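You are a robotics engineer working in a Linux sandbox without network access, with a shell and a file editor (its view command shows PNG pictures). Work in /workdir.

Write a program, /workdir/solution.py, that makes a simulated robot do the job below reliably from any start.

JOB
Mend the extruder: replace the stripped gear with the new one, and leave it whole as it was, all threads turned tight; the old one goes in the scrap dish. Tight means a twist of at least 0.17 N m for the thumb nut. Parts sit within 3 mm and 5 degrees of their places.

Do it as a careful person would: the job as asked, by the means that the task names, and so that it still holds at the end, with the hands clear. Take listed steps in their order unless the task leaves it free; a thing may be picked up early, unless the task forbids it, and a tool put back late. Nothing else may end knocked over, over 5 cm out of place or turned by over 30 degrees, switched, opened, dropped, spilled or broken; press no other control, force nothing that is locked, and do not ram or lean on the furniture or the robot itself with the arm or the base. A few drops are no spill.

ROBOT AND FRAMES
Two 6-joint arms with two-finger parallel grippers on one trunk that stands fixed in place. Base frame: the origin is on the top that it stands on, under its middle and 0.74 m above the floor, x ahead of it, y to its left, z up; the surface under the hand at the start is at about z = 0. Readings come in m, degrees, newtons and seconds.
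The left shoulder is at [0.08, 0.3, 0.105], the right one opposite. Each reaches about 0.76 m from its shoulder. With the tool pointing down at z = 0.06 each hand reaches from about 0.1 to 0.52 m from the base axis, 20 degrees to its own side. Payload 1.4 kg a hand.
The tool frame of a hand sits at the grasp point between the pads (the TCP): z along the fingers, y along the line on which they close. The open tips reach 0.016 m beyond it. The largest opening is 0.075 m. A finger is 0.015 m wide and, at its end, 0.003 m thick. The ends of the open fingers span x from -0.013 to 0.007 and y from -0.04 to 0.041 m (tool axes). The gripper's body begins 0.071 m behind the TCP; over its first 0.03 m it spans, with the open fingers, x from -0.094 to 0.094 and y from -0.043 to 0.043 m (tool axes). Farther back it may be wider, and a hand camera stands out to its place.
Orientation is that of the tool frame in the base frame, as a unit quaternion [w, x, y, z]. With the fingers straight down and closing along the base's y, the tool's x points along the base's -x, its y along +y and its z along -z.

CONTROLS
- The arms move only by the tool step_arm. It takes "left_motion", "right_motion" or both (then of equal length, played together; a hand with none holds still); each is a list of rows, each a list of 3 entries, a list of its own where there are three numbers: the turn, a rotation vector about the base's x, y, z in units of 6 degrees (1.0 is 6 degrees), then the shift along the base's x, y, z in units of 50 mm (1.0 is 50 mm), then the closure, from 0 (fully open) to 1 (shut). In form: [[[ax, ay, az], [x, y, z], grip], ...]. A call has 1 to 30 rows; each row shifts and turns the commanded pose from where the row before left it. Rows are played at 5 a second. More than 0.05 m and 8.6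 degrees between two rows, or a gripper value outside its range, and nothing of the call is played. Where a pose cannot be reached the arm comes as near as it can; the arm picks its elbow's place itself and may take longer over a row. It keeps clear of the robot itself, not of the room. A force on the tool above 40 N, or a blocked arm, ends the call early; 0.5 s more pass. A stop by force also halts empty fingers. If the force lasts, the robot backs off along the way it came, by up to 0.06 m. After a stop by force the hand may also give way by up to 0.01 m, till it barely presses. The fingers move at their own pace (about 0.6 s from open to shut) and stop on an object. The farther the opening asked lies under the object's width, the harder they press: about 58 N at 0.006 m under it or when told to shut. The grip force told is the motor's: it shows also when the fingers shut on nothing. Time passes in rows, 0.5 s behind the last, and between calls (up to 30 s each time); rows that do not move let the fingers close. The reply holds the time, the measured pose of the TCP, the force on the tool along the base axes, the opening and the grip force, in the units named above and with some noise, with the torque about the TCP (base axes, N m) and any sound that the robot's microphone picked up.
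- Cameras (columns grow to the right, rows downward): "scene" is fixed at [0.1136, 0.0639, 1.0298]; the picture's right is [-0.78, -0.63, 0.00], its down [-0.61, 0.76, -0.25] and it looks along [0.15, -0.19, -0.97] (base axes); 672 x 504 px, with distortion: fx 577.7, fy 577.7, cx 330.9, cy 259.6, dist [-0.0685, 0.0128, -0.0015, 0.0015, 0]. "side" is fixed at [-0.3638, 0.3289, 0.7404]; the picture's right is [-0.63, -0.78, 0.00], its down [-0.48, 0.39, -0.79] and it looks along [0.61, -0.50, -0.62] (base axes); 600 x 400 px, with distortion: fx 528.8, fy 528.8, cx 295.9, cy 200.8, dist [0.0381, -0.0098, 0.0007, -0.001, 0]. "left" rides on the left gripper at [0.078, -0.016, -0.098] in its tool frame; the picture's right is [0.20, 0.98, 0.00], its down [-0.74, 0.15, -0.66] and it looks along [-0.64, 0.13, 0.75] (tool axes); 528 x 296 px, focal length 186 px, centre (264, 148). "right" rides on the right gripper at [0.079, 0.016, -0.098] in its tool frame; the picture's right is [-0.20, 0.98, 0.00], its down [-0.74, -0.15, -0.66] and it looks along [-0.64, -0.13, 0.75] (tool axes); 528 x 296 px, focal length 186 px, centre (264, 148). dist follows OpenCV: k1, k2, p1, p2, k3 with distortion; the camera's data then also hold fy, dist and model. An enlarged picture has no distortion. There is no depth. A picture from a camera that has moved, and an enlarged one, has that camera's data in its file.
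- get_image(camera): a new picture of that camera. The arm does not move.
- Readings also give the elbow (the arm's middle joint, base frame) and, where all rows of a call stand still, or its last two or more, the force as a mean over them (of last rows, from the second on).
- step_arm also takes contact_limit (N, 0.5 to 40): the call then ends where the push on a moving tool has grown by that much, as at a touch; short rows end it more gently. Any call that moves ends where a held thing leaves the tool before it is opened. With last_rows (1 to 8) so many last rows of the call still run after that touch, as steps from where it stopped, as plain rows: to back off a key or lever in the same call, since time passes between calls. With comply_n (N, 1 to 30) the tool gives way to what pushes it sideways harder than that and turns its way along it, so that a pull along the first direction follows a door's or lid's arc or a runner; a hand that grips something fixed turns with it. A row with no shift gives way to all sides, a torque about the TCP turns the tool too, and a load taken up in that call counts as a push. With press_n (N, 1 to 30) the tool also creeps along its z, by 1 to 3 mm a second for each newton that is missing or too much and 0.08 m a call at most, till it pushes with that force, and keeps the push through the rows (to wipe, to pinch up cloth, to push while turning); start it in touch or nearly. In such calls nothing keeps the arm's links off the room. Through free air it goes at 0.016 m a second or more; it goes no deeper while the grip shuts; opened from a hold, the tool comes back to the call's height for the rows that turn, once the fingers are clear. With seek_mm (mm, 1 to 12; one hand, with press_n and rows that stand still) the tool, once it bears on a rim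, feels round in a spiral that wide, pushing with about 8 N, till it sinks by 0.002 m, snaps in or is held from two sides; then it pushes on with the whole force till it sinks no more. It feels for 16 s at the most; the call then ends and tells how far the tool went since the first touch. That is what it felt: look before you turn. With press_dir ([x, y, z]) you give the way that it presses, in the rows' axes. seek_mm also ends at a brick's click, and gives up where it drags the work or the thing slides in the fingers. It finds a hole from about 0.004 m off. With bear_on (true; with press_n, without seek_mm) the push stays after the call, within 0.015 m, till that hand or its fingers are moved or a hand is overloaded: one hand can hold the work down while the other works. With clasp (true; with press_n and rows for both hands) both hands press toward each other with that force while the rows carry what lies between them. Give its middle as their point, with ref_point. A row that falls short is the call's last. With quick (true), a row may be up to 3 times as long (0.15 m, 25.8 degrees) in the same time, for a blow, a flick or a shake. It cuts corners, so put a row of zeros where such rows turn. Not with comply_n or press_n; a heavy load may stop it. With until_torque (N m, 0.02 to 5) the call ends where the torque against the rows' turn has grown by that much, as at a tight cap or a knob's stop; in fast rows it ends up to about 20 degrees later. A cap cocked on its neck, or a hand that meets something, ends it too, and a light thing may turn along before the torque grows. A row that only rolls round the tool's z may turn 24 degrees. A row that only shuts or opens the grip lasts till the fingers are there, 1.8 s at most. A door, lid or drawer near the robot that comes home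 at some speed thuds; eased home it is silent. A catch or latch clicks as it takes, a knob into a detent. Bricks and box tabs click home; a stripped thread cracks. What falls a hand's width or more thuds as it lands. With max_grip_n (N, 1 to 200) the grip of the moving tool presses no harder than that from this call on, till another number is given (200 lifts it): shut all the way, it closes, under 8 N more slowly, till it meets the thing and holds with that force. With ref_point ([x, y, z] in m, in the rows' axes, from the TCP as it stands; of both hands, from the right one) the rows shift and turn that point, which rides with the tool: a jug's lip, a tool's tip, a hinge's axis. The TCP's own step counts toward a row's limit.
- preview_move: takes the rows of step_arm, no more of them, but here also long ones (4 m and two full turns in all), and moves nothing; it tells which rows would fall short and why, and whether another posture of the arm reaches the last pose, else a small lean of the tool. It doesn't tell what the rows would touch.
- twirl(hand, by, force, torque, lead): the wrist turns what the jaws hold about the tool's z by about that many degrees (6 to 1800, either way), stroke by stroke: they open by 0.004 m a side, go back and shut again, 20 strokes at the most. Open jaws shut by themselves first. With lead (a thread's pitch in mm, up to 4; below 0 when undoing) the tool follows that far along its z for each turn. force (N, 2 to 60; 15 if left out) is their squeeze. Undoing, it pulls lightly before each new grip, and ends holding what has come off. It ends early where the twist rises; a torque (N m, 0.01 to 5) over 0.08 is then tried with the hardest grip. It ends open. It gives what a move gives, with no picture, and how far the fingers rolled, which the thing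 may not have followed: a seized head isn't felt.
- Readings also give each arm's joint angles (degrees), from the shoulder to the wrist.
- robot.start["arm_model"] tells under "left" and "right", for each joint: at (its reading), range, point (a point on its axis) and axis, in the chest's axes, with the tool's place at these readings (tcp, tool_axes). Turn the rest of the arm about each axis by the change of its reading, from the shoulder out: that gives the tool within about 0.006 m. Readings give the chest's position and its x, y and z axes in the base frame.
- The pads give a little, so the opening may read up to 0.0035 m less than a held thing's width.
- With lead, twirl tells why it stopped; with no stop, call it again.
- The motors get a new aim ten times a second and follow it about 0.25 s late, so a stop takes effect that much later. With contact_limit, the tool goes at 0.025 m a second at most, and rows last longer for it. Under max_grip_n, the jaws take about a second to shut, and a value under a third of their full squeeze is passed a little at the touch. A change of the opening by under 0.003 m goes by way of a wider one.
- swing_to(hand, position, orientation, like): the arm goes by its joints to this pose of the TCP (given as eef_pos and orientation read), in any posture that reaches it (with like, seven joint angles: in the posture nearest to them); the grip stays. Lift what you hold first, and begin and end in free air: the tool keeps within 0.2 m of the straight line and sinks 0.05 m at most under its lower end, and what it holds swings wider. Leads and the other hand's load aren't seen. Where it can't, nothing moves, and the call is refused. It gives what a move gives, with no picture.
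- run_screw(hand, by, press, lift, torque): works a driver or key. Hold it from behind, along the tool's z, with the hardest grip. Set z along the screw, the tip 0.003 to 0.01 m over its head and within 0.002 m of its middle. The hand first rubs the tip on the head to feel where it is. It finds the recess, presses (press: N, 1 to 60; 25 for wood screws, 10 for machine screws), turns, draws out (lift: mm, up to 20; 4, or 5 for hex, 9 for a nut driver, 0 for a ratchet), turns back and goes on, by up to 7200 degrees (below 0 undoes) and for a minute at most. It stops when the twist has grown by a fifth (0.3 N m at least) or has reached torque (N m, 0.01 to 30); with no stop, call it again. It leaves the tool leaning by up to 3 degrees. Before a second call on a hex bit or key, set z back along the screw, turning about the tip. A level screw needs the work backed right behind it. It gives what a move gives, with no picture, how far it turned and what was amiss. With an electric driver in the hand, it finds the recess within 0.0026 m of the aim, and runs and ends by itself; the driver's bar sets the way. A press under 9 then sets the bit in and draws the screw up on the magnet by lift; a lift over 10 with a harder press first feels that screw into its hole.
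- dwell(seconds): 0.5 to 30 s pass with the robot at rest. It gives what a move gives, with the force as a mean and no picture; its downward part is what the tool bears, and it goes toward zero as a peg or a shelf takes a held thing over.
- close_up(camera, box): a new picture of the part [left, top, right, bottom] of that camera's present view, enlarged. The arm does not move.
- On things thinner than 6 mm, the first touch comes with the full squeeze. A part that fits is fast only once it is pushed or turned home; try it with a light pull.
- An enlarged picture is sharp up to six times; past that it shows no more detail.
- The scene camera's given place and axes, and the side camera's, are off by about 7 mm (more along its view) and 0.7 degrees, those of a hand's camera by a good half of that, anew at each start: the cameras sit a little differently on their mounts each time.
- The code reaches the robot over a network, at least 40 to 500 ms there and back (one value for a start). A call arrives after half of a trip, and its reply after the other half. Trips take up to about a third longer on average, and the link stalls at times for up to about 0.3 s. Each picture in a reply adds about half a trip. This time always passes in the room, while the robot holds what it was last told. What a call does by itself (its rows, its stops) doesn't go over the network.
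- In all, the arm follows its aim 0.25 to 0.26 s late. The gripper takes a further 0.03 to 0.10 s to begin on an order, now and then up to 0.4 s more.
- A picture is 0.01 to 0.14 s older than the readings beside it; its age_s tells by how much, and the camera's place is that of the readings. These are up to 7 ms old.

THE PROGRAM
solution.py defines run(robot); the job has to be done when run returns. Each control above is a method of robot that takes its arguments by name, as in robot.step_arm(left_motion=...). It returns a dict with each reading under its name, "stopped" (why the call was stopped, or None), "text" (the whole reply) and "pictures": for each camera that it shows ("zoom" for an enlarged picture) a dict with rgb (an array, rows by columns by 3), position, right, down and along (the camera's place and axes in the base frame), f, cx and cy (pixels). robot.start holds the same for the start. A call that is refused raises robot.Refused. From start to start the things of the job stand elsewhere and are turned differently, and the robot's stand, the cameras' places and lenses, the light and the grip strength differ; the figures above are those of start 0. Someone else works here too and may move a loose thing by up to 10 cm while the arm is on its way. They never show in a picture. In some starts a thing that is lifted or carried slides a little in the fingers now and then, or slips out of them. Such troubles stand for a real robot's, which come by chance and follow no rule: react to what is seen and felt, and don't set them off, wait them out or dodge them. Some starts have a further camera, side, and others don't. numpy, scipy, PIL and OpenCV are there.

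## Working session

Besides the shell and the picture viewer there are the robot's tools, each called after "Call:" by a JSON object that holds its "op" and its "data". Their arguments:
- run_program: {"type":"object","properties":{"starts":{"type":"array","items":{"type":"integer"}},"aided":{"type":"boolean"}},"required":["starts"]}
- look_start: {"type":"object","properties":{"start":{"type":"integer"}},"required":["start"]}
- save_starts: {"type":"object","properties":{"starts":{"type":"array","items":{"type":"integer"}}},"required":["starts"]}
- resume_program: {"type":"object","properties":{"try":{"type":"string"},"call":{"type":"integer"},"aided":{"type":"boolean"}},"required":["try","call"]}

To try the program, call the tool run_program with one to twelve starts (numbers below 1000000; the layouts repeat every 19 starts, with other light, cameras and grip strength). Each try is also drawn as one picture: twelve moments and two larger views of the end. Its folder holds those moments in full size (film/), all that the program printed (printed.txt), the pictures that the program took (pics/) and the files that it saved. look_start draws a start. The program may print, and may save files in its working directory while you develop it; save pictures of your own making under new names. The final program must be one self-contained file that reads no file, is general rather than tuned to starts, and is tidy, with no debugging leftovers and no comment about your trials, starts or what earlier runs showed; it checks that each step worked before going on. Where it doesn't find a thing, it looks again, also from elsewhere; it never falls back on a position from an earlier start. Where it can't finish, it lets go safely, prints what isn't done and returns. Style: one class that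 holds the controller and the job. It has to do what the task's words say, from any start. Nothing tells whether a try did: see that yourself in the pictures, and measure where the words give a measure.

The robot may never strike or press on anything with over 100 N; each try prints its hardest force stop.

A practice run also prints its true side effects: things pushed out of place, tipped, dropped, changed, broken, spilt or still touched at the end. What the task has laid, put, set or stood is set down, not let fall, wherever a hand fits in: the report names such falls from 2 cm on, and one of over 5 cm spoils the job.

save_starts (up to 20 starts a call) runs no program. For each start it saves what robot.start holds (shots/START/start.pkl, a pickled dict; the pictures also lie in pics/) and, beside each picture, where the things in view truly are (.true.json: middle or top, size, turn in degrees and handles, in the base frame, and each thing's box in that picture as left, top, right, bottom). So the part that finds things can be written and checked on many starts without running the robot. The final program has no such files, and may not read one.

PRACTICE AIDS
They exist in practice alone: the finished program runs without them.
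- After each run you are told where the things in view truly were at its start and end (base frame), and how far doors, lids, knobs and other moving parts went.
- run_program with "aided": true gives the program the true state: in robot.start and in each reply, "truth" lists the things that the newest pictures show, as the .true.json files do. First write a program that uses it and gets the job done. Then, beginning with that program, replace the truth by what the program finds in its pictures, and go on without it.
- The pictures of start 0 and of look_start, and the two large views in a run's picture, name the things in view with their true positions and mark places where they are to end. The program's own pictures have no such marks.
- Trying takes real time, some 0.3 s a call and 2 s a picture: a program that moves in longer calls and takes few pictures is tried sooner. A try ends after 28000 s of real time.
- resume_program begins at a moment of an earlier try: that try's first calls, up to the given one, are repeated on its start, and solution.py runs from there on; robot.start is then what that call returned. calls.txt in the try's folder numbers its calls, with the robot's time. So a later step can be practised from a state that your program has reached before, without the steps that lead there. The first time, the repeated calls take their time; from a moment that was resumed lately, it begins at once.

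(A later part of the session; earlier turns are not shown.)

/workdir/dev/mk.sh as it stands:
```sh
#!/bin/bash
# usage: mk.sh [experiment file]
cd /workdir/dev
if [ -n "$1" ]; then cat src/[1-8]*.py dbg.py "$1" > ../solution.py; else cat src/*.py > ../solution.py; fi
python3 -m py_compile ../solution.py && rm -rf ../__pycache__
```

```bash
cd /workdir/dev; cat src/45_find.py src/50_plan.py
```

```text
    # Finding things by their colours

    def scene_picture(self, around=None):
        """The scene camera's picture without distortion, enlarged around a point if one is given."""
        whole = self.robot.start["pictures"]["scene"]
        size = np.array(whole["rgb"].shape[1::-1])
        box = np.r_[0, 0, size]
        if around is not None:
            middle = np.clip(pixels(whole, apply(inverse(camera_pose(whole)), around)), size / 8, size * 7 / 8)
            box = np.r_[middle - size / 8, middle + size / 8]
        picture = self.robot.close_up(camera="scene", box=box.round().astype(int).tolist())["pictures"]["zoom"]
        return dict(picture, pose=camera_pose(picture))

    def bodies(self, without=None):
        """The corners of the convex bodies that are known to stand on the table."""
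        shapes = [(self.dish.pose, DISH_WALLS)] * (without is not self.dish)
        if self.extruder is not None:
            shapes.append((self.extruder, FRAME + INSIDE))
            shapes += [(self.where(part), part.solids) for part in self.parts if part is not without]
        bodies = [apply(where, corners(solid)) for where, solids in shapes if where is not None for solid in solids]
        if self.easel is not None:
            bodies.append(apply(self.easel, [(x, *side) for x in (-EASEL_HALF, EASEL_HALF) for side in EASEL]))
        return bodies

    def locate(self, picture, mask, ground, inside, around, allowed):
        """Search for the level pose at which a pattern fits a mask best, with `ground` about it.
        `allowed` tells which rows of x, y and heading may be. Returns the pose and its score."""
        rows, columns = np.nonzero(mask > 0.5)
        if len(rows) < 20:
            return None, 0.0
        pick = self.random.integers(len(rows), size=20000)
        rays = np.c_[columns[pick] + 0.5 - picture["cx"], rows[pick] + 0.5 - picture["cy"],
                     np.full(len(pick), picture["f"])] @ picture["pose"][:3, :3].T
        eye, view = picture["pose"][:3, 3], inverse(picture["pose"])
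        rays = rays[rays[:, 2] < 0]
        draws = np.c_[eye[:2] + rays[:, :2] * (inside[:, 2].mean() - eye[2]) / rays[:, 2:],
                      self.random.uniform(-np.pi, np.pi, len(rays))]
        draws = draws[allowed(draws)][:5000]
        if not len(draws):
            return None, 0.0
        layers = cv2.copyMakeBorder(cv2.GaussianBlur(np.dstack([mask, ground]), (0, 0), 0.8), 1, 1, 1, 1,
                                    cv2.BORDER_CONSTANT, value=(0, 0))
        x, y, z = np.vstack([inside, around]).T
        size = np.abs(inside[:, :2]).max()
        for width in (0.25, 0.12, 0.06, 0.03, 0.015, 0):
            cos, sin = np.cos(draws[:, 2:]), np.sin(draws[:, 2:])
            points = np.stack(np.broadcast_arrays(draws[:, :1] + cos * x - sin * y,
                                                  draws[:, 1:2] + sin * x + cos * y, z), -1)
            seen = sample(layers, pixels(picture, apply(view, points)) + 1)
            (colour, bare), (spill, floor) = seen[:, :len(inside)].mean(1).T, seen[:, len(inside):].mean(1).T
            unseen = np.maximum(1 - colour - bare, 0)
            score = (colour + 0.35 * unseen) * (1 - spill) * (0.6 + 0.4 * floor) * allowed(draws)
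            best = draws[np.argsort(-score)[:50]]
            draws = np.vstack([best, np.repeat(best, 20, 0) + self.random.normal(0, width, (20 * len(best), 3))
                               * (size, size, 1)])
        return pose(turn([0, 0, best[0, 2]]), (*best[0, :2], 0)), score.max()

    @staticmethod
    def before_robot(draws):
        return (draws[:, 0] > -0.02) & (draws[:, 0] < 0.62) & (np.abs(draws[:, 1]) < 0.6)

    @staticmethod
    def unhidden(picture, mask, bodies):
        """A mask without the places at which some bodies show."""
        mask = mask.copy()
        for body in bodies:
            seen = apply(inverse(picture["pose"]), body)
            if seen[:, 2].max() > 0.01:
                cv2.fillConvexPoly(mask, cv2.convexHull(np.clip(pixels(picture, seen), -2e4, 2e4).astype(np.int32)), 0)
        return mask

    def find_fixtures(self, picture):
        """Find the leaflet's easel and the extruder in a picture of the scene."""
        def facing_robot(draws):
            distance = np.hypot(*draws[:, :2].T)
            away = (draws[:, 1] * np.cos(draws[:, 2]) - draws[:, 0] * np.sin(draws[:, 2])) / distance
            return (draws[:, 0] > 0.1) & (distance > 0.3) & (distance < 0.8) & (away > 0.35)

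        masks = colours(picture)
        paper = np.maximum(masks["white"], 0.7 * (1 - masks["table"]))
        easel, score = max((self.locate(picture, paper, masks["table"], *easel_pattern(), facing_robot)
                            for _ in range(5)), key=lambda found: found[1])
        self.easel, self.extruder = easel if score > 0.4 else None, None
        cover = self.unhidden(picture, np.maximum(masks["warm"], masks["teal"]), self.bodies())
        where, score = self.locate(picture, cover, 1 - masks["white"],
                                   *(apply(self.cover.seat, points) for points in self.cover.pattern),
                                   self.before_robot)
        if score > 0.55:
            self.extruder = where

    def measure_extruder(self):
        """Measure in an enlarged picture which way the extruder stands. Returns whether that worked."""
        picture = self.scene_picture(apply(self.extruder, (0, 0, 0.06)))
        view, teal = inverse(picture["pose"]), colours(picture)["teal"]
        knob = apply(self.knob.seat, self.knob.pattern[0])
        self.extruder = max((self.extruder, self.extruder @ turned(180)),
                            key=lambda where: sample(teal, pixels(picture, apply(view @ where, knob))[None]).mean())
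        found = self.fit(picture, self.extruder_shape(), view @ self.extruder,
                         spread([0.003, 0.003, 0.008], [0.7, 0.7, 2]))
        if found.share < 0.5:
            return False
        seen, eye = picture["pose"] @ found.pose, picture["pose"][:3, 3]
        self.extruder = pose(about_z(heading(seen)), eye + (seen[:3, 3] - eye) * eye[2] / (eye[2] - seen[2, 3]))
        return True

    def floor_at(self, position):
        """The height of what a thing stands on there."""
        if self.dish.pose is None:
            return 0.0
        x, y, _ = np.abs(apply(inverse(self.dish.pose), position))
        return DISH_FLOOR if x < DISH.a and y < DISH.b else 0.0

    def spot(self, picture, thing):
        """Look for a loose thing in a picture, and note where it lies. Returns whether it shows.
        It is taken to have stayed in its place unless the ground shows there, or it shows close by."""
        masks = colours(picture)
        mask = self.unhidden(picture, masks[thing.colour], self.bodies(without=thing))
        ground = masks["table"] if thing is self.dish else np.maximum(masks["table"], masks["red"])
        before, bare = thing.pose, 1.0
        if before is not None:
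            places = pixels(picture, apply(inverse(picture["pose"]) @ before, thing.pattern[0]))
            colour, bare = (sample(np.dstack([mask, ground]), places[None])[0].T * in_picture(picture, places)).mean(1)
            if bare < 0.1:
                return colour > 0.3

        def allowed(draws):
            near = True if before is None else np.hypot(*(draws[:, :2] - before[:2, 3]).T) < 0.16
            return self.before_robot(draws) & near

        where, score = self.locate(picture, mask, ground, *thing.pattern, allowed)
        if score < 0.55:
            if bare > 0.6:
                thing.pose = None
            return False
        if thing is not self.dish:
            where = shift(z=self.floor_at(where[:3, 3])) @ where
        change = (heading(where) - thing.heading + 90) % 180 - 90 if thing.kind in (None, COVER) else 0
        if before is None or np.linalg.norm(where[:2, 3] - before[:2, 3]) > 0.008 or abs(change) > 8:
            self.note_lying(thing, thing.heading + change, where[:3, 3])
        return True

    @staticmethod
    def note_lying(thing, yaw, position):
        thing.heading, thing.pose = yaw, pose(about_z(yaw), position)

    def look_round(self):
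        """Note where the table is bare, and which of the things that lie about have been moved."""
        picture = self.scene_picture()
        self.bare = np.maximum(self.bare, colours(picture)["table"])
        lying = [thing for thing in (self.dish, *self.parts) if thing.pose is not None]
        for thing in lying:
            self.spot(picture, thing)
        for thing in lying:
            if thing.pose is None:
                self.find(thing)

    def find(self, thing):
        """Look for a thing whose place is not known, from more and more places."""
        for arm in self.arms:
            if not arm.resting and self.spot(self.hand_picture(arm), thing):
                return
        if self.spot(self.scene_picture(), thing):
            return
        for arm in self.arms:
            self.go_to_rest(arm)
        if self.spot(self.scene_picture(), thing):
            return
        for arm in (self.worker, self.other(self.worker)):
            for radius, inward, roll in ((0.22, -25, 0), (0.22, 20, 0), (0.22, 65, 0), (0.3, 75, 60), (0.36, 45, -70),
                                         (0.36, 45, 0), (0.36, 45, 80), (0.3, 15, 70)):
                side = -np.sign(arm.points[0, 1])
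                position = np.r_[arm.points[0, :2], 0.16] + about_z(side * inward) @ [radius, 0, 0]
                view = self.leaning(arm, pointing_down(position, side * (inward + roll)))
                if view is not None and self.clearance(arm, view, self.obstacles(arm)) > 0.025:
                    self.travel(arm, view)
                    if self.spot(self.hand_picture(arm), thing) or self.spot(self.scene_picture(), thing):
                        return
        raise Trouble(f"the {thing.name} is nowhere to be seen")

    # Keeping clear

    def obstacles(self, arm, without=None):
        """The faces of all that a hand keeps clear of: the things, the trunk, the arms'
        feet and the other hand at rest."""
        robot = [Solid(0, 0, 0.06, None, 0, 0.06), Solid(0, 0, 0.05, None, 0, 1),
                 *(Solid(*each.points[0, :2], 0.08, None, 0, 0.4) for each in self.arms)]
        other = apply(self.other(arm).rest, corners(Solid(0, 0, 0.105, 0.09, -0.3, 0.025)))
        return [faces(body) for body in (*self.bodies(without), *map(corners, robot), other)]

    def hand_points(self, opening):
        finger = self.finger_skin + (0, opening / 2, 0)
        return np.vstack([finger, finger * (1, -1, 1), self.hand_skin])

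    def clearance(self, arm, tool, obstacles):
        """How far the hand, as it is now and with what it holds, would be from any obstacle."""
        points = self.hand_points(max(arm.opening, self.width(arm)))
        if arm.holds:
            points = np.vstack([points, *(apply(arm.holds.in_hand, solid_skin(solid)) for solid in arm.holds.solids)])
        return gaps(obstacles, apply(tool, points)).min()

    def working_room(self, tool, part, obstacles):
        """The clearance of a hand opened round a part. The fingertips, which the camera
        guides, need less of it than the rest."""
        points = self.hand_points(girth(part) + 0.016)
        return (gaps(obstacles, apply(tool, points)) * np.interp(points[:, 2], (-0.01, 0.016), (1, 4))).min()

    def above(self, arm, tool, least=0.02):
        """The lowest pose over a given one from which the hand can move freely."""
        obstacles = self.obstacles(arm)
        raised = [shift(z=height) @ tool for height in np.arange(least, 0.2 - tool[2, 3], 0.005)] or [tool]
        rooms = np.minimum([self.clearance(arm, each, obstacles) for each in raised], 0.014)
        goal = self.leaning(arm, raised[np.argmax(rooms > rooms.max() - 0.001)])
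        if goal is None:
            raise Trouble(f"the {arm.name} hand does not get over {tool[:3, 3].round(3)}")
        return goal

    def ways(self, arm, goal):
        """Ways to a pose as lists of joint readings: the low and direct ones first, then those
        by a place near the arm's foot, at which the hand may do all its rolling."""
        ends = self.aim(arm), goal
        last = self.joints_for(arm, goal, 0.5)
        if last is None:
            raise Trouble(f"the {arm.name} hand does not reach {goal[:3, 3].round(3)}")
        middle, aside = np.mean([self.bearing(arm, end[:3, 3]) for end in ends]), self.bearing(arm, arm.rest[:3, 3])
        for hub in (None, middle, (middle + aside) / 2, aside):
            for height in (0.06, 0.10, 0.135, 0.16, 0.19):
                vias = [shift(z=max(height - end[2, 3], 0)) @ end for end in ends]
                if hub is not None:
                    vias.insert(1, pointing_down(np.r_[arm.points[0, :2], height] + about_z(hub) @ [0.22, 0, 0], hub))
                vias = [self.leaning(arm, via) for via in vias]
                if all(via is not None for via in vias):
                    first, *between, over = (self.joints_for(arm, via) for via in vias)
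                    yield [first, *between, over, last]
                    for angles in between:
                        yield [first, np.r_[angles[:5], first[5]], np.r_[angles[:5], over[5]], over, last]
        yield [last]

    def travel(self, arm, goal):
        """Go to a pose through free air, with the other hand out of the way."""
        self.go_to_rest(self.other(arm))
        self.go_round(arm, goal)

    def clear_way(self, arm, goal):
        """The first way to a pose that keeps well clear of everything, else the best there is."""
        obstacles = self.obstacles(arm)
        wanted = 0.013 if arm.calibrated else 0.025
        ends = [self.clearance(arm, end, obstacles) for end in (self.aim(arm), goal)]
        best = np.inf, None, None
        for way in self.ways(arm, goal):
            stations = [a + (b - a) * k for a, b in zip([arm.aim, *way], way)
                        for k in np.linspace(0, 1, int(np.abs(b - a).max() / 0.04) + 2)[1:]]
            rooms = np.array([self.clearance(arm, self.tool_at(arm, angles), obstacles) for angles in stations])
            lack = (np.maximum(wanted - rooms, 0) ** 2).sum()
            if lack < best[0]:
                best = lack, way, rooms.min()
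            if rooms.min() > min(wanted, *ends) - 0.001 and np.sum(rooms < wanted) < 8:
                best = lack, way, rooms.min()
                break
        if best[2] < min(0.004, ends[0] - 0.002):
            raise Trouble(f"no clear way leads the {arm.name} hand to {goal[:3, 3].round(3)}")
        return best[1]

    def gets_over(self, arm, tool):
        try:
            self.clear_way(arm, self.above(arm, tool))
        except Trouble:
            return False
        return True

    def go_round(self, arm, goal):
        self.follow(arm, self.clear_way(arm, goal))
        arm.free_push += np.clip(self.push(arm), -3, 3)

    def go_to_rest(self, arm):
        if not arm.resting:
            self.go_round(arm, arm.rest)
            arm.resting = True

    # Choosing grips and places

    @staticmethod
    def grip_on(part, lean=0, roll=0):
        """A part's pose in a hand that grips it, with the fingers leaning forward by some degrees."""
        rotation = about_z(roll) @ about_y(-lean) @ DOWN
        contact = np.array([0, 0, part.kind.grip - 0.01 + 0.005 * abs(np.sin(np.radians(lean)))])
        return inverse(pose(rotation, contact - 0.01 * rotation[:, 2]))

    @staticmethod
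    def trunk_gap(arm, spots):
        """How near to the trunk's axis an arm passes when it reaches for each of some spots."""
        foot = arm.points[0, :2]
        return np.linalg.norm(foot + (spots - foot) * np.linspace(0, 1, 20)[:, None, None], axis=2).min(0)

    def merit(self, arm, part, tool, obstacles, lift, least):
        """How good a pose is for a hand round a part: the more room and the less roll, the better.
        It is -inf unless the hand has the `least` room, and can lift the part from there."""
        roll = (heading(tool) - self.bearing(arm, tool[:3, 3]) + 180) % 360 - 180
        if abs(roll) > 135 or self.trunk_gap(arm, tool[:2, 3]) < 0.085:
            return -np.inf
        if any(self.joints_for(arm, shift(z=z) @ tool, 3) is None for z in (lift, 0)):
            return -np.inf
        room = self.working_room(tool, part, obstacles)
        return min(room, 0.02) - 0.006 * (roll / 100) ** 2 if room > least else -np.inf

    def best_tool(self, arm, part, where, grips, lift=0.02, least=0.005):
        """The best pose for a hand that holds a part at a place with one of some grips, or None.
        A part whose heading does not matter may be turned there."""
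        obstacles = self.obstacles(arm, part)
        tools = [where @ turned(yaw) @ inverse(grip) for grip in grips
                 for yaw in ((0,) if part.kind.rolls else range(0, 360, 10))]
        merits = [self.merit(arm, part, tool, obstacles, lift, least) for tool in tools]
        return tools[np.argmax(merits)] if max(merits) > -np.inf else None

    def grips_on(self, part, lean=0):
        return [self.grip_on(part, lean, roll) for roll in part.kind.rolls or (0,)]

    def seat_pose(self, part, grips):
        """The working tool's pose when it holds a part on its seat, or None if it cannot."""
        return self.best_tool(self.worker, part, self.extruder @ part.seat, grips, lift=part.kind.pin + 0.005)

    def dish_pose(self, arm, part, in_hand):
        """The tool's pose when it holds a part on the floor of the dish, or None if it cannot."""
        if self.dish.pose is None:
            self.find(self.dish)
        for x, y in ((0, 0), (0.018, 0), (-0.018, 0), (0, 0.01), (0, -0.01)):
            tool = self.best_tool(arm, part, self.dish.pose @ shift(x, y, DISH_FLOOR), [in_hand], 0.035, 0.01)
            if tool is not None:
                return tool
        return None

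    def useful_grips(self, arm, part):
        """The grips with which a hand can bring a part to where it has to go."""
        if part is self.old_gear:
            grips = (self.grip_on(part, lean) for lean in (0, 12, 24, -15))
            return [grip for grip in grips if self.dish_pose(arm, part, grip) is not None]
        tool = self.seat_pose(part, self.grips_on(part)) if arm is self.worker else None
        if tool is None:
            return []
        return [inverse(tool) @ self.extruder @ part.seat if part.kind.rolls else self.grip_on(part)]

    def free_places(self, part, arms):
        """Poses for a part on bare table that some arms get to without passing close by the
        trunk: the roomy ones near the extruder and the arms first."""
        obstacles = self.obstacles(self.worker, part)
        if self.kept_free is not None and part is not self.cover:
            obstacles.append(faces(apply(self.kept_free, corners(Solid(0, 0, 0.07, 0.035, 0, 0.02)))))
        spots = np.stack(np.meshgrid(np.arange(0.06, 0.48, 0.02), np.arange(-0.48, 0.49, 0.02)), -1).reshape(-1, 2)
        for arm in arms:
            radius = np.linalg.norm(spots - arm.points[0, :2], axis=1)
            spots = spots[(radius > 0.18) & (radius < 0.44) & (self.trunk_gap(arm, spots) > 0.115)]
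        places = [pose(about_z(yaw), (*spot, 0)) for spot in spots
                  for yaw in (range(0, 180, 30) if part.kind is COVER else (0,))]
        points = np.array([apply(place, np.vstack(part.pattern) * (1, 1, 0)) for place in places])
        bare = sample(self.bare, pixels(self.overview, apply(inverse(self.overview["pose"]), points))).mean(1) > 0.97
        merits = {}
        for i in np.flatnonzero(bare):
            room, spot = gaps(obstacles, points[i] + (0, 0, 0.004)).min(), places[i][:2, 3]
            if room > 0.005:
                reach = max(0.3, *(np.linalg.norm(spot - arm.points[0, :2]) for arm in arms))
                merits[i] = min(room, 0.04) - 0.05 * np.linalg.norm(spot - self.extruder[:2, 3]) - 0.3 * reach
        return [places[i] for i in sorted(merits, key=merits.get, reverse=True)]

    def parking_pose(self, arm, part, in_hand, taker):
        """The tool's pose for setting a part down where a hand, `taker`, can take it up well."""
        obstacles, takers_obstacles = self.obstacles(arm, part), self.obstacles(taker, part)
        grips, places = self.useful_grips(taker, part), self.free_places(part, (arm, taker))
        for wanted in (0.017, 0.01, -np.inf):
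            for place in places[:150]:
                turns = [place @ turned(yaw) for yaw in range(0, 360, 180 if part.kind is COVER else 20)]
                giving = [self.merit(arm, part, where @ inverse(in_hand), obstacles, 0.03, 0.008) for where in turns]
                for grip in grips if max(giving) > wanted else ():
                    taking = [self.merit(taker, part, where @ inverse(grip), takers_obstacles, 0.04, 0.008)
                              for where in turns]
                    both = np.minimum(giving, taking if part.kind.rolls else max(taking))
                    if both.max() > wanted:
                        return turns[both.argmax()] @ inverse(in_hand)
        raise Trouble(f"there is no free place for the {part.name}")

    def righting_grip(self, part):
        """An arm, and its tool's pose, for taking a fallen part by its rim in such a way that
        it can then be set down as nearly upright as may be."""
        rim, options = part.solids[0], []
        middle = apply(part.pose, (0, 0, (rim.z0 + rim.z1) / 2))
        middle[2] = max(middle[2], self.floor_at(middle) + 0.0105)
        for arm in self.arms:
            obstacles = self.obstacles(arm, part)
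            for yaw in part.heading + np.arange(0, 360, 20 if tilt(part.pose) < 5 else 180):
                for lean in np.linspace(*LEANS, 6):
                    tool = pose(about_z(yaw) @ about_y(-lean) @ DOWN, middle) @ shift(*-PAD)
                    cost = abs(excess_lean(inverse(tool) @ part.pose)) + 10 * (not arm.calibrated)
                    options.append((cost - 500 * self.merit(arm, part, tool, obstacles, 0.03, 0.008), arm, tool))
        for cost, arm, tool in sorted(options, key=lambda option: option[0]):
            if cost < np.inf and self.gets_over(arm, tool):
                return arm, tool
        raise Trouble(f"no hand gets at the fallen {part.name}")

    def swing(self, arm, nut):
        """The least and the greatest heading between which a hand can turn a nut."""
        obstacles = self.obstacles(arm, nut)
        middle = apply(self.extruder @ nut.seat, (0, 0, NUT.grip))

        def reached(yaw, height):
            return self.joints_for(arm, shift(z=height) @ pointing_down(middle, yaw), 3.5) is not None

        runs = [[]]
        for yaw in self.bearing(arm, middle) + np.arange(-120, 121, 10):
            if reached(yaw, 0) and reached(yaw, THREAD) and self.working_room(
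                    pointing_down(middle, yaw), nut, obstacles) > 0.008:
                runs[-1].append(yaw)
            else:
                runs.append([])
        for run in runs:
            while run and not reached(run[-1], NUT.pin + 0.007):
                run.pop()
        run = max(runs, key=len)
        if len(run) < 5:
            raise Trouble(f"there is no room to turn the {nut.name}")
        while len(run) > 19 and reached(run[-2], NUT.pin + 0.007):
            run = run[1:-1]
        return run[-18:][0], run[-1]
```

```bash
cd /workdir/dev; cat src/60_handle.py src/70_job.py src/90_run.py
```

```text
    # Taking hold and letting go

    def calibrate(self, arm):
        """Learn where a hand's camera sits, and the arm's errors from three views of the extruder."""
        self.go_to_rest(self.other(arm))
        obstacles = self.obstacles(arm)
        ahead = self.bearing(arm, self.extruder[:3, 3])
        views, tips_found = 0, False
        arm.opening = FULL_OPENING
        for attempt, roll in enumerate((0, 40, -40, 20, -20, 60, -60)):
            if not tips_found:
                self.go_round(arm, shift(z=-0.02 * (attempt % 4)) @ arm.rest @ turned(roll))
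                tips_found = self.find_fingertips(arm)
        if not tips_found:
            raise Trouble(f"the {arm.name} camera does not make out its fingertips")
        for roll in (0, 45, -45, 20, -20, 70, -70):
            for back in np.arange(0, 0.2, 0.03):
                position = apply(self.extruder, (0, 0, 0.165)) - about_z(ahead + roll) @ [back, 0, 0]
                view = self.leaning(arm, pointing_down(position, ahead + roll), 16)
                if view is not None and self.clearance(arm, view, obstacles) > 0.028:
                    self.go_round(arm, view)
                    self.sight_extruder(arm)
                    views, arm.calibrated = views + 1, True
                    break
            if views == 3:
                break
        arm.calibrated = True

    def reach_round(self, arm, part, tool):
        """Bring the open fingers round a part, guided by the camera."""
        def look():
            if not part.mounted:
                self.sight_lying(arm, part)
            else:
                self.sight_extruder(arm)
            return self.where(part) @ on_part

        on_part = inverse(self.where(part)) @ tool
        arm.opening = girth(part) + 0.016
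        self.travel(arm, self.above(arm, tool))
        self.settle(arm, self.raised(arm, look(), 0.02), 0.0015)
        for _ in range(2):
            self.settle(arm, look(), 0.001, 0.015 if part.kind is COVER else 0.03)

    def take_hold(self, arm, part):
        """Shut the fingers on a part that is between them."""
        in_hand = inverse(self.tool(arm)) @ self.where(part)
        in_hand[1, 3] = 0
        self.set_opening(arm, 0, rest=2)
        if not -0.004 < self.width(arm) - girth(part) < 0.002:
            self.set_opening(arm, girth(part) + 0.016)
            part.pose = None
            raise Trouble(f"the fingers did not shut on the {part.name}")
        arm.holds, part.in_hand, part.pose, part.mounted = part, in_hand, None, False

    def let_go(self, arm):
        """Open the fingers round the part that they hold, without pressing on it."""
        part = arm.holds
        self.relax(arm)
        arm.holds = None
        self.set_opening(arm, girth(part) + 0.014)

    def pick_up(self, arm, part, tool):
        if not arm.calibrated:
            self.calibrate(arm)
        self.reach_round(arm, part, tool)
        self.take_hold(arm, part)
        self.rise(arm, 0.02)
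        self.sight_held(arm)

    def set_down(self, arm, tool):
        """Stand the held part on the table or in the dish, as upright as the hand can, and let go of it."""
        part = arm.holds
        where = tool @ righted(part.in_hand)
        self.travel(arm, self.above(arm, tool))
        with suppress(Unseen):
            self.sight_held(arm)
            tool = where @ inverse(righted(part.in_hand))
            tool[2, 3] += max(where[2, 3] - apply(tool @ part.in_hand, points_of(part.solids))[:, 2].min(), 0)
            for height, within in ((0.02, 0.004), (0.006, 0.002)):
                self.settle(arm, shift(z=height) @ tool, within)
        if not self.lower(arm, self.tool(arm)[2, 3] - tool[2, 3] + 0.015):
            raise Trouble(f"the {part.name} meets nothing to stand on")
        stands = self.tool(arm) @ part.in_hand
        self.note_lying(part, heading(stands), (*stands[:2, 3], where[2, 3]))
        self.let_go(arm)
        part.fell |= bool(part.kind.rests) and abs(excess_lean(part.in_hand)) > 5
        self.rise(arm, 0.03)
        if part.fell:
            part.pose = None
            self.find(part)
        else:
            self.sight_lying(arm, part)

    def park(self, arm, taker):
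        self.look_round()
        self.set_down(arm, self.parking_pose(arm, arm.holds, righted(arm.holds.in_hand), taker))

    def stand_up(self, arm, part, tool, taker):
        """Look at a fallen part from over a pose, and turn it toward upright as far as one regrip does."""
        if not arm.calibrated:
            self.calibrate(arm)
        arm.opening = FULL_OPENING
        self.travel(arm, self.above(arm, tool, least=0.035))
        self.spot(self.hand_picture(arm), part)
        if part.pose is not None:
            self.sight_fallen(arm, part)
            if part.fell:
                arm, tool = self.righting_grip(part)
                self.pick_up(arm, part, tool)
                self.park(arm, taker)

    def fetch(self, part, takers):
        """Get a part into one of some hands, gripped so that this hand can bring it to where it
        has to go. A part that lies awkwardly is first moved to a better place. Returns that hand's arm."""
        for _ in range(8):
            if part.pose is None:
                self.find(part)
            else:
                self.look_round()
            useful = [(arm, [grip]) for arm in takers for grip in self.useful_grips(arm, part)]
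            if not useful:
                raise Trouble(f"no hand gets to the place for the {part.name}")
            others = [(arm, self.grips_on(part, lean)) for lean in (0, 15, -15, 30, -30) for arm in self.arms]
            for number, (arm, grips) in enumerate(useful + others):
                tool = self.best_tool(arm, part, part.pose, grips, least=0.008)
                if tool is not None and self.gets_over(arm, tool):
                    break
            else:
                raise Trouble(f"no hand gets at the {part.name}")
            if part.fell:
                self.stand_up(arm, part, tool, useful[0][0])
                continue
            self.pick_up(arm, part, tool)
            if number < len(useful):
                return arm
            self.park(arm, useful[0][0])
        raise Trouble(f"the {part.name} cannot be gripped well")

    # Pins and threads

    def draw_off(self, arm, part):
        """Draw the held part up off its pin. Returns False, and stays down, if it holds fast."""
        start = self.aim(arm)
        for height in np.arange(0.005, part.kind.pin - part.raised + 0.01, 0.005):
            self.move(arm, shift(z=height) @ start, touching=True)
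            if -self.push(arm) > (12 if part.kind is NUT else 28):
                self.move(arm, start, touching=True)
                return False
        arm.aim, part.raised = arm.angles, 0.0
        return True

    def stroke(self, arm, nut, yaw, opening, height=0.0, **options):
        """Set the fingers to an opening, and then turn the hand about a nut to a heading."""
        arm.opening = opening
        middle = apply(self.where(nut), (0, 0, NUT.grip + height))
        return self.move(arm, pointing_down(middle, yaw), grip_first=True, **options)

    def turn_nut(self, arm, nut, start, end, **options):
        """Turn a nut by one stroke between two headings. Returns whether a torque limit ended it."""
        rise = PITCH * (end - start) / 360
        stopped = self.stroke(arm, nut, end, NUT.width - 0.005, rise - 0.001 * (end < start), roll=0.28, rest=0,
                              touching=True, **options)
        if abs(self.width(arm) - NUT.width) > 0.003:
            raise Trouble(f"the fingers do not hold the {nut.name}")
        nut.raised = np.clip(nut.raised + rise * (not stopped), 0, THREAD)
        return stopped

    def wind_back(self, arm, nut, yaw, look=False):
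        """Open the fingers, and turn back round a nut for the next stroke."""
        self.stroke(arm, nut, yaw, NUT.width + 0.012, roll=0.3, rest=1)
        if look and not self.sight_mounted(arm, nut):
            raise Trouble(f"the {nut.name} does not sit straight on its stud")

    def unscrew(self, arm, nut):
        """Undo a nut, and draw it off its stud."""
        low, high = self.swing(arm, nut)
        self.reach_round(arm, nut, pointing_down(apply(self.where(nut), (0, 0, NUT.grip)), high))
        for count in range(int(12 * 360 / (high - low))):
            self.wind_back(arm, nut, low, look=count % 4 == 0)
            free = nut.raised > THREAD - 0.0004 or count * (high - low) > 7 * 360
            self.turn_nut(arm, nut, low, high)
            if free:
                self.take_hold(arm, nut)
                if self.draw_off(arm, nut):
                    return
                arm.holds, nut.mounted = None, True
        raise Trouble(f"the {nut.name} does not come off")

    def screw_down(self, arm, nut):
        """Run a nut down its thread and turn it tight, beginning with the fingers round it."""
        low, high = self.swing(arm, nut)
        for count in range(int(12 * 360 / (high - low))):
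            self.wind_back(arm, nut, high, look=count % 4 == 0)
            if self.turn_nut(arm, nut, high, low, until_torque=0.2) or self.twist(arm) > 0.2:
                self.wind_back(arm, nut, high, look=True)
                if self.tighten(arm, nut, high, low):
                    return
        raise Trouble(f"the {nut.name} does not get tight")

    def tighten(self, arm, nut, high, low):
        """Turn a nut in small steps, reading the twist. Returns whether it has got tight."""
        self.settle(arm, pointing_down(apply(self.where(nut), (0, 0, NUT.grip)), high), 0.001)
        self.set_opening(arm, 0, rest=2)
        yaw, twists = high, [0.0]
        while yaw > max(low, high - (100 if max(twists) > 0.18 else 45)):
            yaw -= 10 if twists[-1] < 0.2 else 5
            self.move(arm, pointing_down(self.aim(arm)[:3, 3], yaw), touching=True)
            first = self.twist(arm)
            self.set_opening(arm, 0)
            twists.append((first + self.twist(arm)) / 2)
            if twists[-1] > 0.25 and nut.raised > 0.0012:
                self.relax(arm)
                raise Trouble(f"the {nut.name} jams before it is down")
            slipping = len(twists) > 5 and min(twists[-5:]) > TIGHT_ENOUGH
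            if twists[-1] > TIGHT or slipping:
                print(f"The {nut.name} is tight, at {twists[-1]:.2f} N m on the wrist.")
                return True
        return False

    def line_up(self, arm, part, where):
        """Bring the held part to a pose over its pin, checking with the camera."""
        square = 0.007 if part.kind is COVER else 0.03
        for _ in range(3):
            self.sight_held(arm)
            self.sight_extruder(arm)
            tool = where @ inverse(part.in_hand)
            if self.miss(arm, tool, 0.0006, 1.2 * square) is None:
                return
            self.settle(arm, tool, 0.0005, square)

    def sidestep(self, part):
        """The shift that keeps a part clear of the shaft."""
        return shift(*self.extruder[:3, 0] * SIDESTEP * (part.kind is GEAR))

    def held_height(self, arm, part):
        """How far over its seat the held part is."""
        self.relax(arm)
        self.sight_held(arm)
        self.sight_extruder(arm)
        return (inverse(self.extruder @ part.seat) @ self.tool(arm) @ part.in_hand)[2, 3]

    def lead_on(self, arm, part, tool):
        """Lead the held part onto its pin, and down as far as it slides."""
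        kind = part.kind
        seated = self.extruder @ part.seat
        if not kind.rolls:
            seated = seated @ turned(heading(tool @ part.in_hand) - heading(seated))
        over = shift(z=kind.pin + 0.004) @ seated
        beside = self.sidestep(part) @ shift(z=0.003) @ over
        self.travel(arm, self.above(arm, beside @ inverse(part.in_hand), least=0.005))
        self.sight_held(arm)
        self.sight_extruder(arm)
        self.settle(arm, beside @ inverse(part.in_hand), 0.001)
        for x, y in ((0, 0), (0, 0), (1, 0), (-1, 0), (0, 1), (0, -1), (1, 1), (-1, -1), (1, -1), (-1, 1)):
            self.line_up(arm, part, over @ shift(0.0011 * x, 0.0011 * y))
            self.lower(arm, kind.pin + 0.014, force=9 if kind is KNOB else 6)
            height = self.held_height(arm, part)
            for wiggle in (4, -8, 8, -4):
                if not kind.home < height < kind.pin - 0.002:
                    break
                self.lower(arm, height + 0.008, force=10)
                self.move(arm, self.aim(arm) @ turned(wiggle / (8 if kind is COVER else 1)), touching=True)
                self.lower(arm, height + 0.004, force=12)
                height = self.held_height(arm, part)
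            if height < kind.home:
                part.raised = float(np.clip(height, 0, THREAD))
                return
            part.raised = min(height, kind.pin)
            if not self.draw_off(arm, part):
                break
        raise Trouble(f"the {part.name} does not go onto its pin")

    # The job

    def survey(self):
        """Draw the arms back, and find the extruder, the dish and the new gear."""
        for arm in self.arms:
            self.go_to_rest(arm)
        for outward in (0, 15, 30):
            for arm in self.arms if outward else ():
                foot = shift(*arm.points[0])
                self.go_round(arm, foot @ turned(outward * np.sign(foot[1, 3])) @ inverse(foot) @ arm.rest)
            self.overview = self.scene_picture()
            self.find_fixtures(self.overview)
            if self.extruder is not None and self.measure_extruder():
                break
        else:
            raise Trouble("the extruder is nowhere to be seen")
        self.worker = min(self.arms, key=lambda arm: np.linalg.norm(self.extruder[:2, 3] - arm.points[0, :2]))
        for thing in (self.dish, self.new_gear):
            if not self.spot(self.overview, thing):
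                self.find(thing)
        self.calibrate(self.worker)
        self.bare = colours(self.overview)["table"]
        self.look_round()
        for grip in self.useful_grips(self.worker, self.cover):
            self.kept_free = self.parking_pose(self.worker, self.cover, grip, self.worker) @ grip

    def pull_off(self, part):
        """Get a mounted part off its pin and into the working hand."""
        arm = self.worker
        if part.kind is NUT:
            self.unscrew(arm, part)
        else:
            tool = self.seat_pose(part, self.grips_on(part))
            if tool is None:
                raise Trouble(f"the hand does not get at the {part.name}")
            self.reach_round(arm, part, shift(z=part.raised) @ tool)
            self.take_hold(arm, part)
            if not self.draw_off(arm, part):
                part.mounted = True
                self.let_go(arm)
                raise Trouble(f"the {part.name} holds fast")
            if part.kind is GEAR:
                self.move(arm, self.sidestep(part) @ self.tool(arm))
        self.sight_held(arm)

    def take_off(self, part):
        """Take a part off the extruder, and set it aside."""
        if part.mounted:
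            self.pull_off(part)
        for arm in self.arms:
            if arm.holds:
                self.park(arm, self.worker)
        if part.pose is None:
            self.find(part)

    def scrap(self, part):
        """Take a part off the extruder, and stand it in the dish."""
        if part.mounted:
            self.pull_off(part)
        arm = next((arm for arm in self.arms if arm.holds), None)
        self.look_round()
        if arm and self.dish_pose(arm, part, righted(part.in_hand)) is None:
            self.park(arm, self.other(arm) if self.useful_grips(self.other(arm), part) else arm)
            arm = None
        if arm is None and part.pose is None:
            self.find(part)
        if arm or not self.floor_at(part.pose[:3, 3]):
            arm = arm or self.fetch(part, self.arms)
            self.set_down(arm, self.approach_dish(arm, part))
        if not self.floor_at(part.pose[:3, 3]):
            raise Trouble(f"the {part.name} is not in the dish")

    def approach_dish(self, arm, part):
        """Carry a part over the dish, and see that it is there. Returns the tool's pose for setting the part in."""
        for _ in range(3):
            before, tool = self.dish.pose, self.dish_pose(arm, part, righted(part.in_hand))
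            if tool is None:
                break
            self.travel(arm, self.above(arm, tool, least=0.04))
            if not self.spot(self.hand_picture(arm), self.dish):
                self.dish.pose = None
                break
            if np.linalg.norm(difference(self.dish.pose, before)[:2]) < 0.01:
                return tool
        raise Trouble("the dish is not where it was")

    def put_on(self, part):
        """Put a part on its seat; a nut is turned tight."""
        arm = self.worker
        if part.mounted:
            self.pull_off(part)
        for each in self.arms:
            if each.holds and (each is not arm or part.fell or tilt(part.in_hand) > 6
                               or self.seat_pose(part, [part.in_hand]) is None):
                self.park(each, arm)
        if not arm.holds:
            self.fetch(part, [arm])
        if part.kind is NUT:
            low, high = self.swing(arm, part)
            tool = pointing_down(apply(self.extruder @ part.seat, (0, 0, NUT.grip)), high)
        else:
            tool = self.seat_pose(part, [part.in_hand])
        if tool is None:
            raise Trouble(f"the {part.name} is not gripped well")
        self.lead_on(arm, part, tool)
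        if part.kind is KNOB:
            self.lower(arm, 0.012, force=13)
        part.mounted = True
        self.let_go(arm)
        if part.kind is NUT:
            self.screw_down(arm, part)
            self.relax(arm)
            self.set_opening(arm, NUT.width + 0.014)
        self.rise(arm, 0.02)
        if not self.sight_mounted(arm, part) or part.raised > 0.0018:
            raise Trouble(f"the {part.name} is not down on its seat")
        part.raised = 0.0

    def finish(self):
        """Draw the hands clear, and see that the old gear is still in the dish."""
        for arm in self.arms:
            self.go_to_rest(arm)
        self.look_round()
        if not self.floor_at(self.old_gear.pose[:3, 3]):
            self.scrap(self.old_gear)
            for arm in self.arms:
                self.go_to_rest(arm)

    def back_off(self, part):
        """After a trouble, get the hands clear, and see whether a lost part has stayed on its pin."""
        for arm in self.arms:
            if arm.resting or self.extruder is None:
                continue
            self.relax(arm)
            if not arm.holds:
                self.set_opening(arm, max(arm.opening, self.width(arm) + 0.012 * (arm.opening < self.width(arm))))
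            self.move(arm, self.above(arm, self.tool(arm), least=0.01), pace=0.01)
            lost = part and not (part.mounted or arm.holds or part.pose is not None)
            if lost and arm is self.worker and np.linalg.norm(
                    (inverse(self.extruder @ part.seat) @ self.tool(arm))[:2, 3]) < 0.02:
                part.mounted, part.raised = True, part.kind.home / 2
                part.mounted = self.sight_mounted(arm, part)
                part.fell &= not part.mounted

    def attempt(self, step, *parts):
        """Do a step of the job, and take it up again where it goes wrong."""
        failure = None
        for _ in range(8):
            try:
                if failure:
                    self.back_off(parts[0] if parts else None)
                return step(*parts)
            except (Trouble, self.robot.Refused) as trouble:
                print(f"Trouble: {trouble}.")
                failure = trouble
        raise Trouble(failure)

    def give_up(self):
        """Set down whatever is held, and draw the hands clear as far as that can be done."""
        for arm in self.arms:
            for step in (lambda: self.back_off(None), lambda: arm.holds and self.park(arm, self.worker),
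                         lambda: self.go_to_rest(arm)):
                try:
                    step()
                except (Trouble, self.robot.Refused) as trouble:
                    print(f"Trouble: {trouble}.")

    def run(self):
        steps = [("find the things", self.survey)]
        steps += [(f"take off the {part.name}", self.take_off, part) for part in (self.knob, *self.nuts, self.cover)]
        steps += [("put the stripped gear in the scrap dish", self.scrap, self.old_gear)]
        steps += [(f"put on the {part.name}", self.put_on, part)
                  for part in (self.new_gear, self.cover, *self.nuts, self.knob)]
        steps += [("draw the hands clear", self.finish)]
        for number, (name, *step) in enumerate(steps):
            try:
                self.attempt(*step)
            except Trouble:
                self.give_up()
                print("Not done: " + "; ".join(step[0] for step in steps[number:]) + ".")
                return
            print(f"Done: {name}.")


def run(robot):
    ExtruderRepair(robot).run()
```

```bash
cd /workdir/dev; cat dbg.py; cat ed.py; cat v.sh around.sh mont.py ck.py; cat dry.py
```

```text
import pickle, time, os, traceback
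import builtins
LOGF = open('log.txt', 'w', buffering=1)
def log(*a): builtins.print(*a, file=LOGF)
def print(*a):
    log('>>>', *a)
    if not str(a[0]).startswith(('Done', 'The ')): builtins.print(*a)
np.set_printoptions(suppress=True, linewidth=200, legacy='1.25')
def mm(v): return (np.asarray(v) * 1000).round(1)
class Spy:
    def __init__(s, robot, job, start=None):
        s._r = robot; s._j = job; s.start = start or robot.start; s.Refused = robot.Refused; s.n = 0; s.true = {}; s.t = 0
    def __getattr__(s, name):
        def f(**k):
            s.n += 1
            r = getattr(s._r, name)(**k)
            s.t = r.get('time', s.t)
            tr = r.get('truth')
            if isinstance(tr, dict): tr = tr.get('things')
            seen = {}
            for t in tr or []:
                key = t['name'] + '#' * seen.get(t['name'], 0); seen[t['name']] = seen.get(t['name'], 0) + 1
                c = np.array(t.get('centre', (0, 0, 0)))
                if t['name'] == 'thumb nut':
                    old = [v for k2, v in s.true.items() if k2.startswith('thumb nut')]
                    if any(np.linalg.norm(v - c) < 0.0008 for v in old): continue
                if key not in s.true or np.linalg.norm(s.true[key] - c) > 0.0008:
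                    log(f'      TRUE {key}', mm(c), {k2: v for k2, v in t.items() if k2 in ('yaw', 'tilt', 'tipped')}); s.true[key] = c
            return r
        return f
class Dev(ExtruderRepair):
    def __init__(s, robot, ck=None):
        s.pics = open('log.pkl', 'wb'); s.np = 0; s.depth = 0; s.last = None
        d = pickle.load(open(ck, 'rb')) if ck else None
        super().__init__(Spy(robot, s, d.pop('start') if ck else None))
        if ck:
            s.robot.n = d.pop('n'); s.__dict__.update(d)
            for p in s.parts: p.kind = PARTS[p.name][0]; p.solids = p.kind.solids; p.__dict__.setdefault("fell", False)
            s.dish.solids = DISH_WALLS
    def say(s, *a): log(f'#{s.robot.n} {s.robot.t:.0f}s' + ' ' * s.depth, *a)
    def keep(s, picture, tag, **k):
        c = {q: v for q, v in picture.items() if q not in ('rgb', 'truth')} | k | {'tag': f'#{s.robot.n} {tag}', 'jpg': cv2.imencode('.jpg', picture['rgb'], [1, 95])[1]}
        pickle.dump(c, s.pics); s.pics.flush(); s.np += 1; return s.np - 1
    def play(s, arm, steps, rest=0, **o):
        try: return super().play(arm, steps, rest, **o)
        finally:
            l = s.state; h = arm.name; T = s.tool(arm)
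            ex = {k: v for k, v in l.items() if not (k.startswith(('left_', 'right_', 'chest', 'left joints', 'right joints')) or k in ('text', 'time', 'pictures', 'stopped', 'truth'))}
            s.say(f"  . {h[0]}{len(steps)}", mm(T[:3, 3]), f"y{heading(T):.0f} t{tilt(T):.1f}", 'F', l.get(h + '_mean force', l[h + '_wrist_force']), 'Tz', l[h + '_ft_torque'][2], 'w', l[h + '_width'], round(l[h + '_finger_force']), l['stopped'] or '', ex or '')
    def fit(s, picture, solids, seen_as, doubt, screens=()):
        t = time.process_time(); f = super().fit(picture, solids, seen_as, doubt, screens)
        P = getattr(f, 'pose', seen_as); e = s.visible_edges(picture, solids, P, screens)[0]
        i = s.keep(picture, f"n{len(solids)} sh{f.share:.2f}", fit=([tuple(x) for x in solids], seen_as, doubt, screens), fitted=P, edges=e)
        st = pose_step(inverse(seen_as) @ P)
        s.say(f'  fit[{i}] n{len(solids)} sh{f.share:.2f} e{len(e)}', mm(st[:3]), np.degrees(st[3:]).round(1), f'{time.process_time() - t:.1f}s')
        return f
    def locate(s, picture, *a):
        w, sc = super().locate(picture, *a)
        if picture is not s.last: s.last = picture; s.lasti = s.keep(picture, 'locate')
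        s.say(f'  locate[{s.lasti}] {sc:.2f}', None if w is None else (mm(w[:2, 3]), round(heading(w)))); return w, sc
    def hand_picture(s, *a):
        s.hp = super().hand_picture(*a); return s.hp
    def find_fingertips(s, arm):
        ok = super().find_fingertips(arm); i = s.keep(s.hp, 'tips')
        s.say(f'tips[{i}]', arm.name, ok, mm((arm.mount - arm.nominal_mount)[:3, 3])); return ok
    def sight_held(s, arm):
        super().sight_held(arm); T = arm.holds.in_hand
        s.say('  held', mm(T[:3, 3]), 'axis', np.degrees(T[:2, 2]).round(1), 'at', mm((s.tool(arm) @ T)[:3, 3]))
    def attempt(s, step, *parts):
        s.ckpt(f'{s.robot.n}'); return super().attempt(step, *parts)
    def ckpt(s, name):
        log('CKPT', name)
        def plain(p): return p
        keep = [(p, p.kind, p.solids) for p in (*s.parts, s.dish)]
        for p, _, _ in keep: p.kind = p.solids = None
        pickle.dump({k: v for k, v in s.__dict__.items() if k not in ('robot', 'pics', 'np', 'depth', 'last', 'hp')} | {'n': s.robot.n, 'start': dict(s.robot.start)}, open(f'ck_{name}.pkl', 'wb'))
        for p, k, so in keep: p.kind, p.solids = k, so
def _wrap(name):
    f = getattr(ExtruderRepair, name)
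    def g(s, *a, **k):
        s.say(name, *[getattr(x, 'name', None) or (mm(x[:3, 3]) if isinstance(x, np.ndarray) and x.shape == (4, 4) else round(x, 4) if isinstance(x, float) else '') for x in a]); s.depth += 1
        try: r = f(s, *a, **k)
        finally: s.depth -= 1
        if r is not None and not isinstance(r, SimpleNamespace): s.say(' ', name, '->', round(r, 4) if isinstance(r, float) else r, *[f'raised {x.raised * 1000:.1f}' for x in a if hasattr(x, 'raised')])
        return r
    setattr(Dev, name, g)
for _n in 'calibrate reach_round take_hold let_go pick_up set_down park fetch draw_off unscrew screw_down tighten line_up held_height lead_on lower sight_mounted find look_round swing go_round stand_up sight_fallen back_off take_off scrap put_on'.split():
    if hasattr(ExtruderRepair, _n): _wrap(_n)
def sub(f,a,b,n=1):
    s=open('/workdir/dev/src/'+f).read()
    assert s.count(a)==n,(f,a,s.count(a))
    open('/workdir/dev/src/'+f,'w').write(s.replace(a,b))
def rep(f,first,nxt,new):
    s=open('/workdir/dev/src/'+f).read()
    a=s.index(first); b=s.index(nxt,a+1) if nxt else len(s)
    open('/workdir/dev/src/'+f,'w').write(s[:a]+new+s[b:])
H,A,F,S,D,P,N,J='10_head.py 20_arm.py 30_fit.py 40_see.py 45_find.py 50_plan.py 60_handle.py 70_job.py'.split()
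#!/bin/bash
# v.sh RUN from to [width]
sed -n "$2,$3p" /workdir/runs/$1/log.txt | sed "s/{'yaw': //; s/'tilt': /t/; s/}//; s/\([0-9]\.[0-9]\)[0-9],/\1,/g; s/ [0-9]*s / /; s/, /,/g" | tr -s ' ' | cut -c1-${4:-120}
#!/bin/bash
# around.sh RUN nth-trouble before after
n=$(grep -n '>>> Trouble' /workdir/runs/$1/log.txt | sed -n "${2:-1}p" | cut -d: -f1)
sed -n "$((n-${3:-20})),$((n+${4:-5}))p" /workdir/runs/$1/log.txt | sed "s/{'yaw': //; s/'tilt': /t/; s/}//" | tr -s ' ' | cut -c1-${5:-160}
import sys,pickle,cv2,numpy as np
def mont(ims,path,cols=3,w=660,labels=None):
    out=[]
    for i,im in enumerate(ims):
        h=int(w*296/528)
        k=min(w/im.shape[1],h/im.shape[0]); a=cv2.resize(im,None,fx=k,fy=k,interpolation=cv2.INTER_AREA if k<1 else cv2.INTER_LINEAR)
        c=np.zeros((h,w,3),np.uint8); c[:a.shape[0],:a.shape[1]]=a[:h,:w]
        if labels: cv2.putText(c,str(labels[i]),(4,16),0,0.55,(0,255,255),2)
        out.append(c)
    while len(out)%cols: out.append(out[0]*0)
    cv2.imwrite(path,np.vstack([np.hstack(out[i:i+cols]) for i in range(0,len(out),cols)]))
def load(p):
    L=[]; f=open(p,'rb')
    while 1:
        try: L.append(pickle.load(f))
        except Exception: break
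    for c in L:
        if 'jpg' in c: c['rgb']=cv2.imdecode(c['jpg'],1)
    return L
if __name__=='__main__':
    L=load(sys.argv[1])
    idx=eval(sys.argv[2]) if len(sys.argv)>2 else range(len(L))
    idx=[i for i in idx if i<len(L)]
    cols=int(sys.argv[3]) if len(sys.argv)>3 else 3
    def dr(c):
        im=cv2.resize(c['rgb'][:,:,::-1],None,fx=2,fy=2,interpolation=cv2.INTER_CUBIC)
        for u in c.get('edges',[]): cv2.circle(im,(int(u[0]*2+1),int(u[1]*2+1)),1,(255,0,255),-1)
        return im
    mont([dr(L[i]) for i in idx],'/tmp/m1.png',cols,min(900,1800//cols),[f"{i} {L[i]['tag']}" for i in idx])
from t9 import *
import __main__
def fromck(path):
    d=pickle.load(open(path,'rb')); j=ExtruderRepair(R(d.pop('start'))); d.pop('n'); j.__dict__.update(d)
    for p in j.parts: p.kind=PARTS[p.name][0]; p.solids=p.kind.solids; p.__dict__.setdefault("fell",False)
    j.dish.solids=DISH_WALLS
    return j
def mm(v): return (np.asarray(v)*1000).round(1)
from t9 import *
import traceback
class Refused(Exception): pass
class Dry(ExtruderRepair):
    def __init__(s,n):
        d,T=start(n); r=R(d); r.Refused=Refused; super().__init__(r); s.T=T; s.rows=0; s.calls=0; s.minroom=[]; s.notes=[]; s.down={}
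    def P(s,name,z=0): return pose(about_z(s.T[name]['yaw']),(*s.T[name]['centre'][:2],z))
    def find_fixtures(s,p): s.easel=s.P('leaflet'); s.extruder=s.P('extruder cover')
    def measure_extruder(s): return True
    def spot(s,p,t):
        if t.pose is None: t.pose=s.P(t.name); t.heading=heading(t.pose)
        return True
    def look_round(s):
        c=cv2.dilate(s.bare,np.ones((1,1)));  s.bare=s.fakebare()
    def fakebare(s):
        m=np.zeros_like(s.bare); q=pixels(s.overview,apply(inverse(s.overview["pose"]),[(0.0,-.45,0),(.5,-.45,0),(.5,.45,0),(0,.45,0)])); cv2.fillConvexPoly(m,q.astype(np.int32),1); m[0]=m[-1]=0; m[:,0]=m[:,-1]=0; return m
    def hand_picture(s,*a): return None
    def find_fingertips(s,a): return True
    def sight_extruder(s,arm,without=None):
        pl=pixels(arm.lens,apply(inverse(s.camera(arm))@s.extruder,points_of(FRAME)))
        v=in_picture(arm.lens,pl).mean()
        if v<0.7: s.notes.append(f'view{v:.2f}')
    def sight_lying(s,*a): pass
    def sight_held(s,*a): pass
    def sight_mounted(s,arm,part): return True
    def width(s,arm):
        if s.extruder is None: return arm.opening
        for p in s.parts:
            w=s.tool(arm)@p.in_hand if arm.holds is p else s.where(p)
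            if w is not None and np.linalg.norm(apply(w,(0,0,p.kind.grip))-s.tool(arm)[:3,3])<0.007: return max(arm.opening,p.kind.width-0.001)
        return arm.opening
    def push(s,arm):
        p=arm.holds
        if not p: return 0
        w=s.aim(arm)@p.in_hand; z=s.floor_at(w[:3,3])
        if np.linalg.norm((inverse(s.extruder@p.seat)@w)[:2,3])<0.005: z=p.seat[2,3]+(THREAD if p.kind is NUT else 0)
        return max(0,z-w[2,3])*2300
    def held_height(s,arm,part): return max(super().held_height(arm,part),(THREAD if part.kind is NUT else 0))
    def twist(s,arm):
        return 0.5 if any(p.mounted and p.raised<1e-4 and np.linalg.norm(s.where(p)[:2,3]-s.tool(arm)[:2,3])<0.01 for p in s.nuts) else 0
    def play(s,arm,steps,rest=0,**o):
        arm.resting=False; s.calls+=1; s.rows+=len(steps)+rest+3
        now=s.chain(arm,arm.aim)[0]; q=arm.aim
        for st in steps:
            assert np.linalg.norm(st[:3])<0.05*(3 if o.get('quick') else 1) and np.linalg.norm(st[3:])<(0.45 if o.get('quick') else 0.15),st
            now=pose(turn(st[3:])@now[:3,:3],now[:3,3]+st[:3])
            for _ in range(6):
                a,J=s.chain(arm,q); q=q+np.linalg.solve(J.T@J+1e-7*np.eye(6),J.T@difference(now,a))
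            cam=(now@arm.mount)[:2,3]; dd=np.linalg.norm(cam-arm.points[0,:2])
            if dd<0.1: s.notes.append(f'cam{dd:.3f}')
        arm.angles=q
        return False
    def go_round(s,arm,goal):
        f=s.follow; obs=s.obstacles(arm)
        def g(arm,way,**k):
            st=[a+(b-a)*k for a,b in zip([arm.aim,*way],way) for k in np.linspace(0,1,12)[1:]]
            s.minroom.append(min(s.clearance(arm,s.tool_at(arm,q),obs) for q in st)); return f(arm,way,**k)
        s.follow=g
        try: super().go_round(arm,goal)
        finally: del s.follow
    def set_down(s,arm,tool):
        p=arm.holds; super().set_down(arm,tool); s.notes.append(f"{arm.name[0]}:{p.name.split()[0]}@{(p.pose[:2,3]*100).round().astype(int).tolist()}")
    def swing(s,arm,nut):
        r=super().swing(arm,nut); k=f'sw{r[1]-r[0]:.0f}'
        s.down[nut.name]=k; return r
    def back_off(s,p): raise SystemError('trouble')
out=[]
def print(*a):
    t=' '.join(map(str,a))
    if not t.startswith(('Done','The ')): out.append(t)
import builtins,t9; t9.print=print
for n in (map(int,sys.argv[1:]) if sys.argv[1:] else range(19)):
    j=Dry(n); t=time.time(); out.clear()
    try: j.run()
    except SystemError: pass
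    except Exception: traceback.print_exc()
    builtins.print(n,out,f'{j.rows/5:.0f}s calls{j.calls} cpu{time.time()-t:.0f} room{min(j.minroom)*1000:.0f}',list(j.down.values()),' '.join(dict.fromkeys(j.notes)),flush=True)
```

```bash
cd /workdir/dev; ./mk.sh e7.py; tail -3 ../solution.py
```

```text
        tumble(j.new_gear, 2); log('=== tumbled'); j.attempt(restore, j.new_gear); log('=== gear')
    except Exception:
        log(traceback.format_exc()); builtins.print(traceback.format_exc()[-700:])
```

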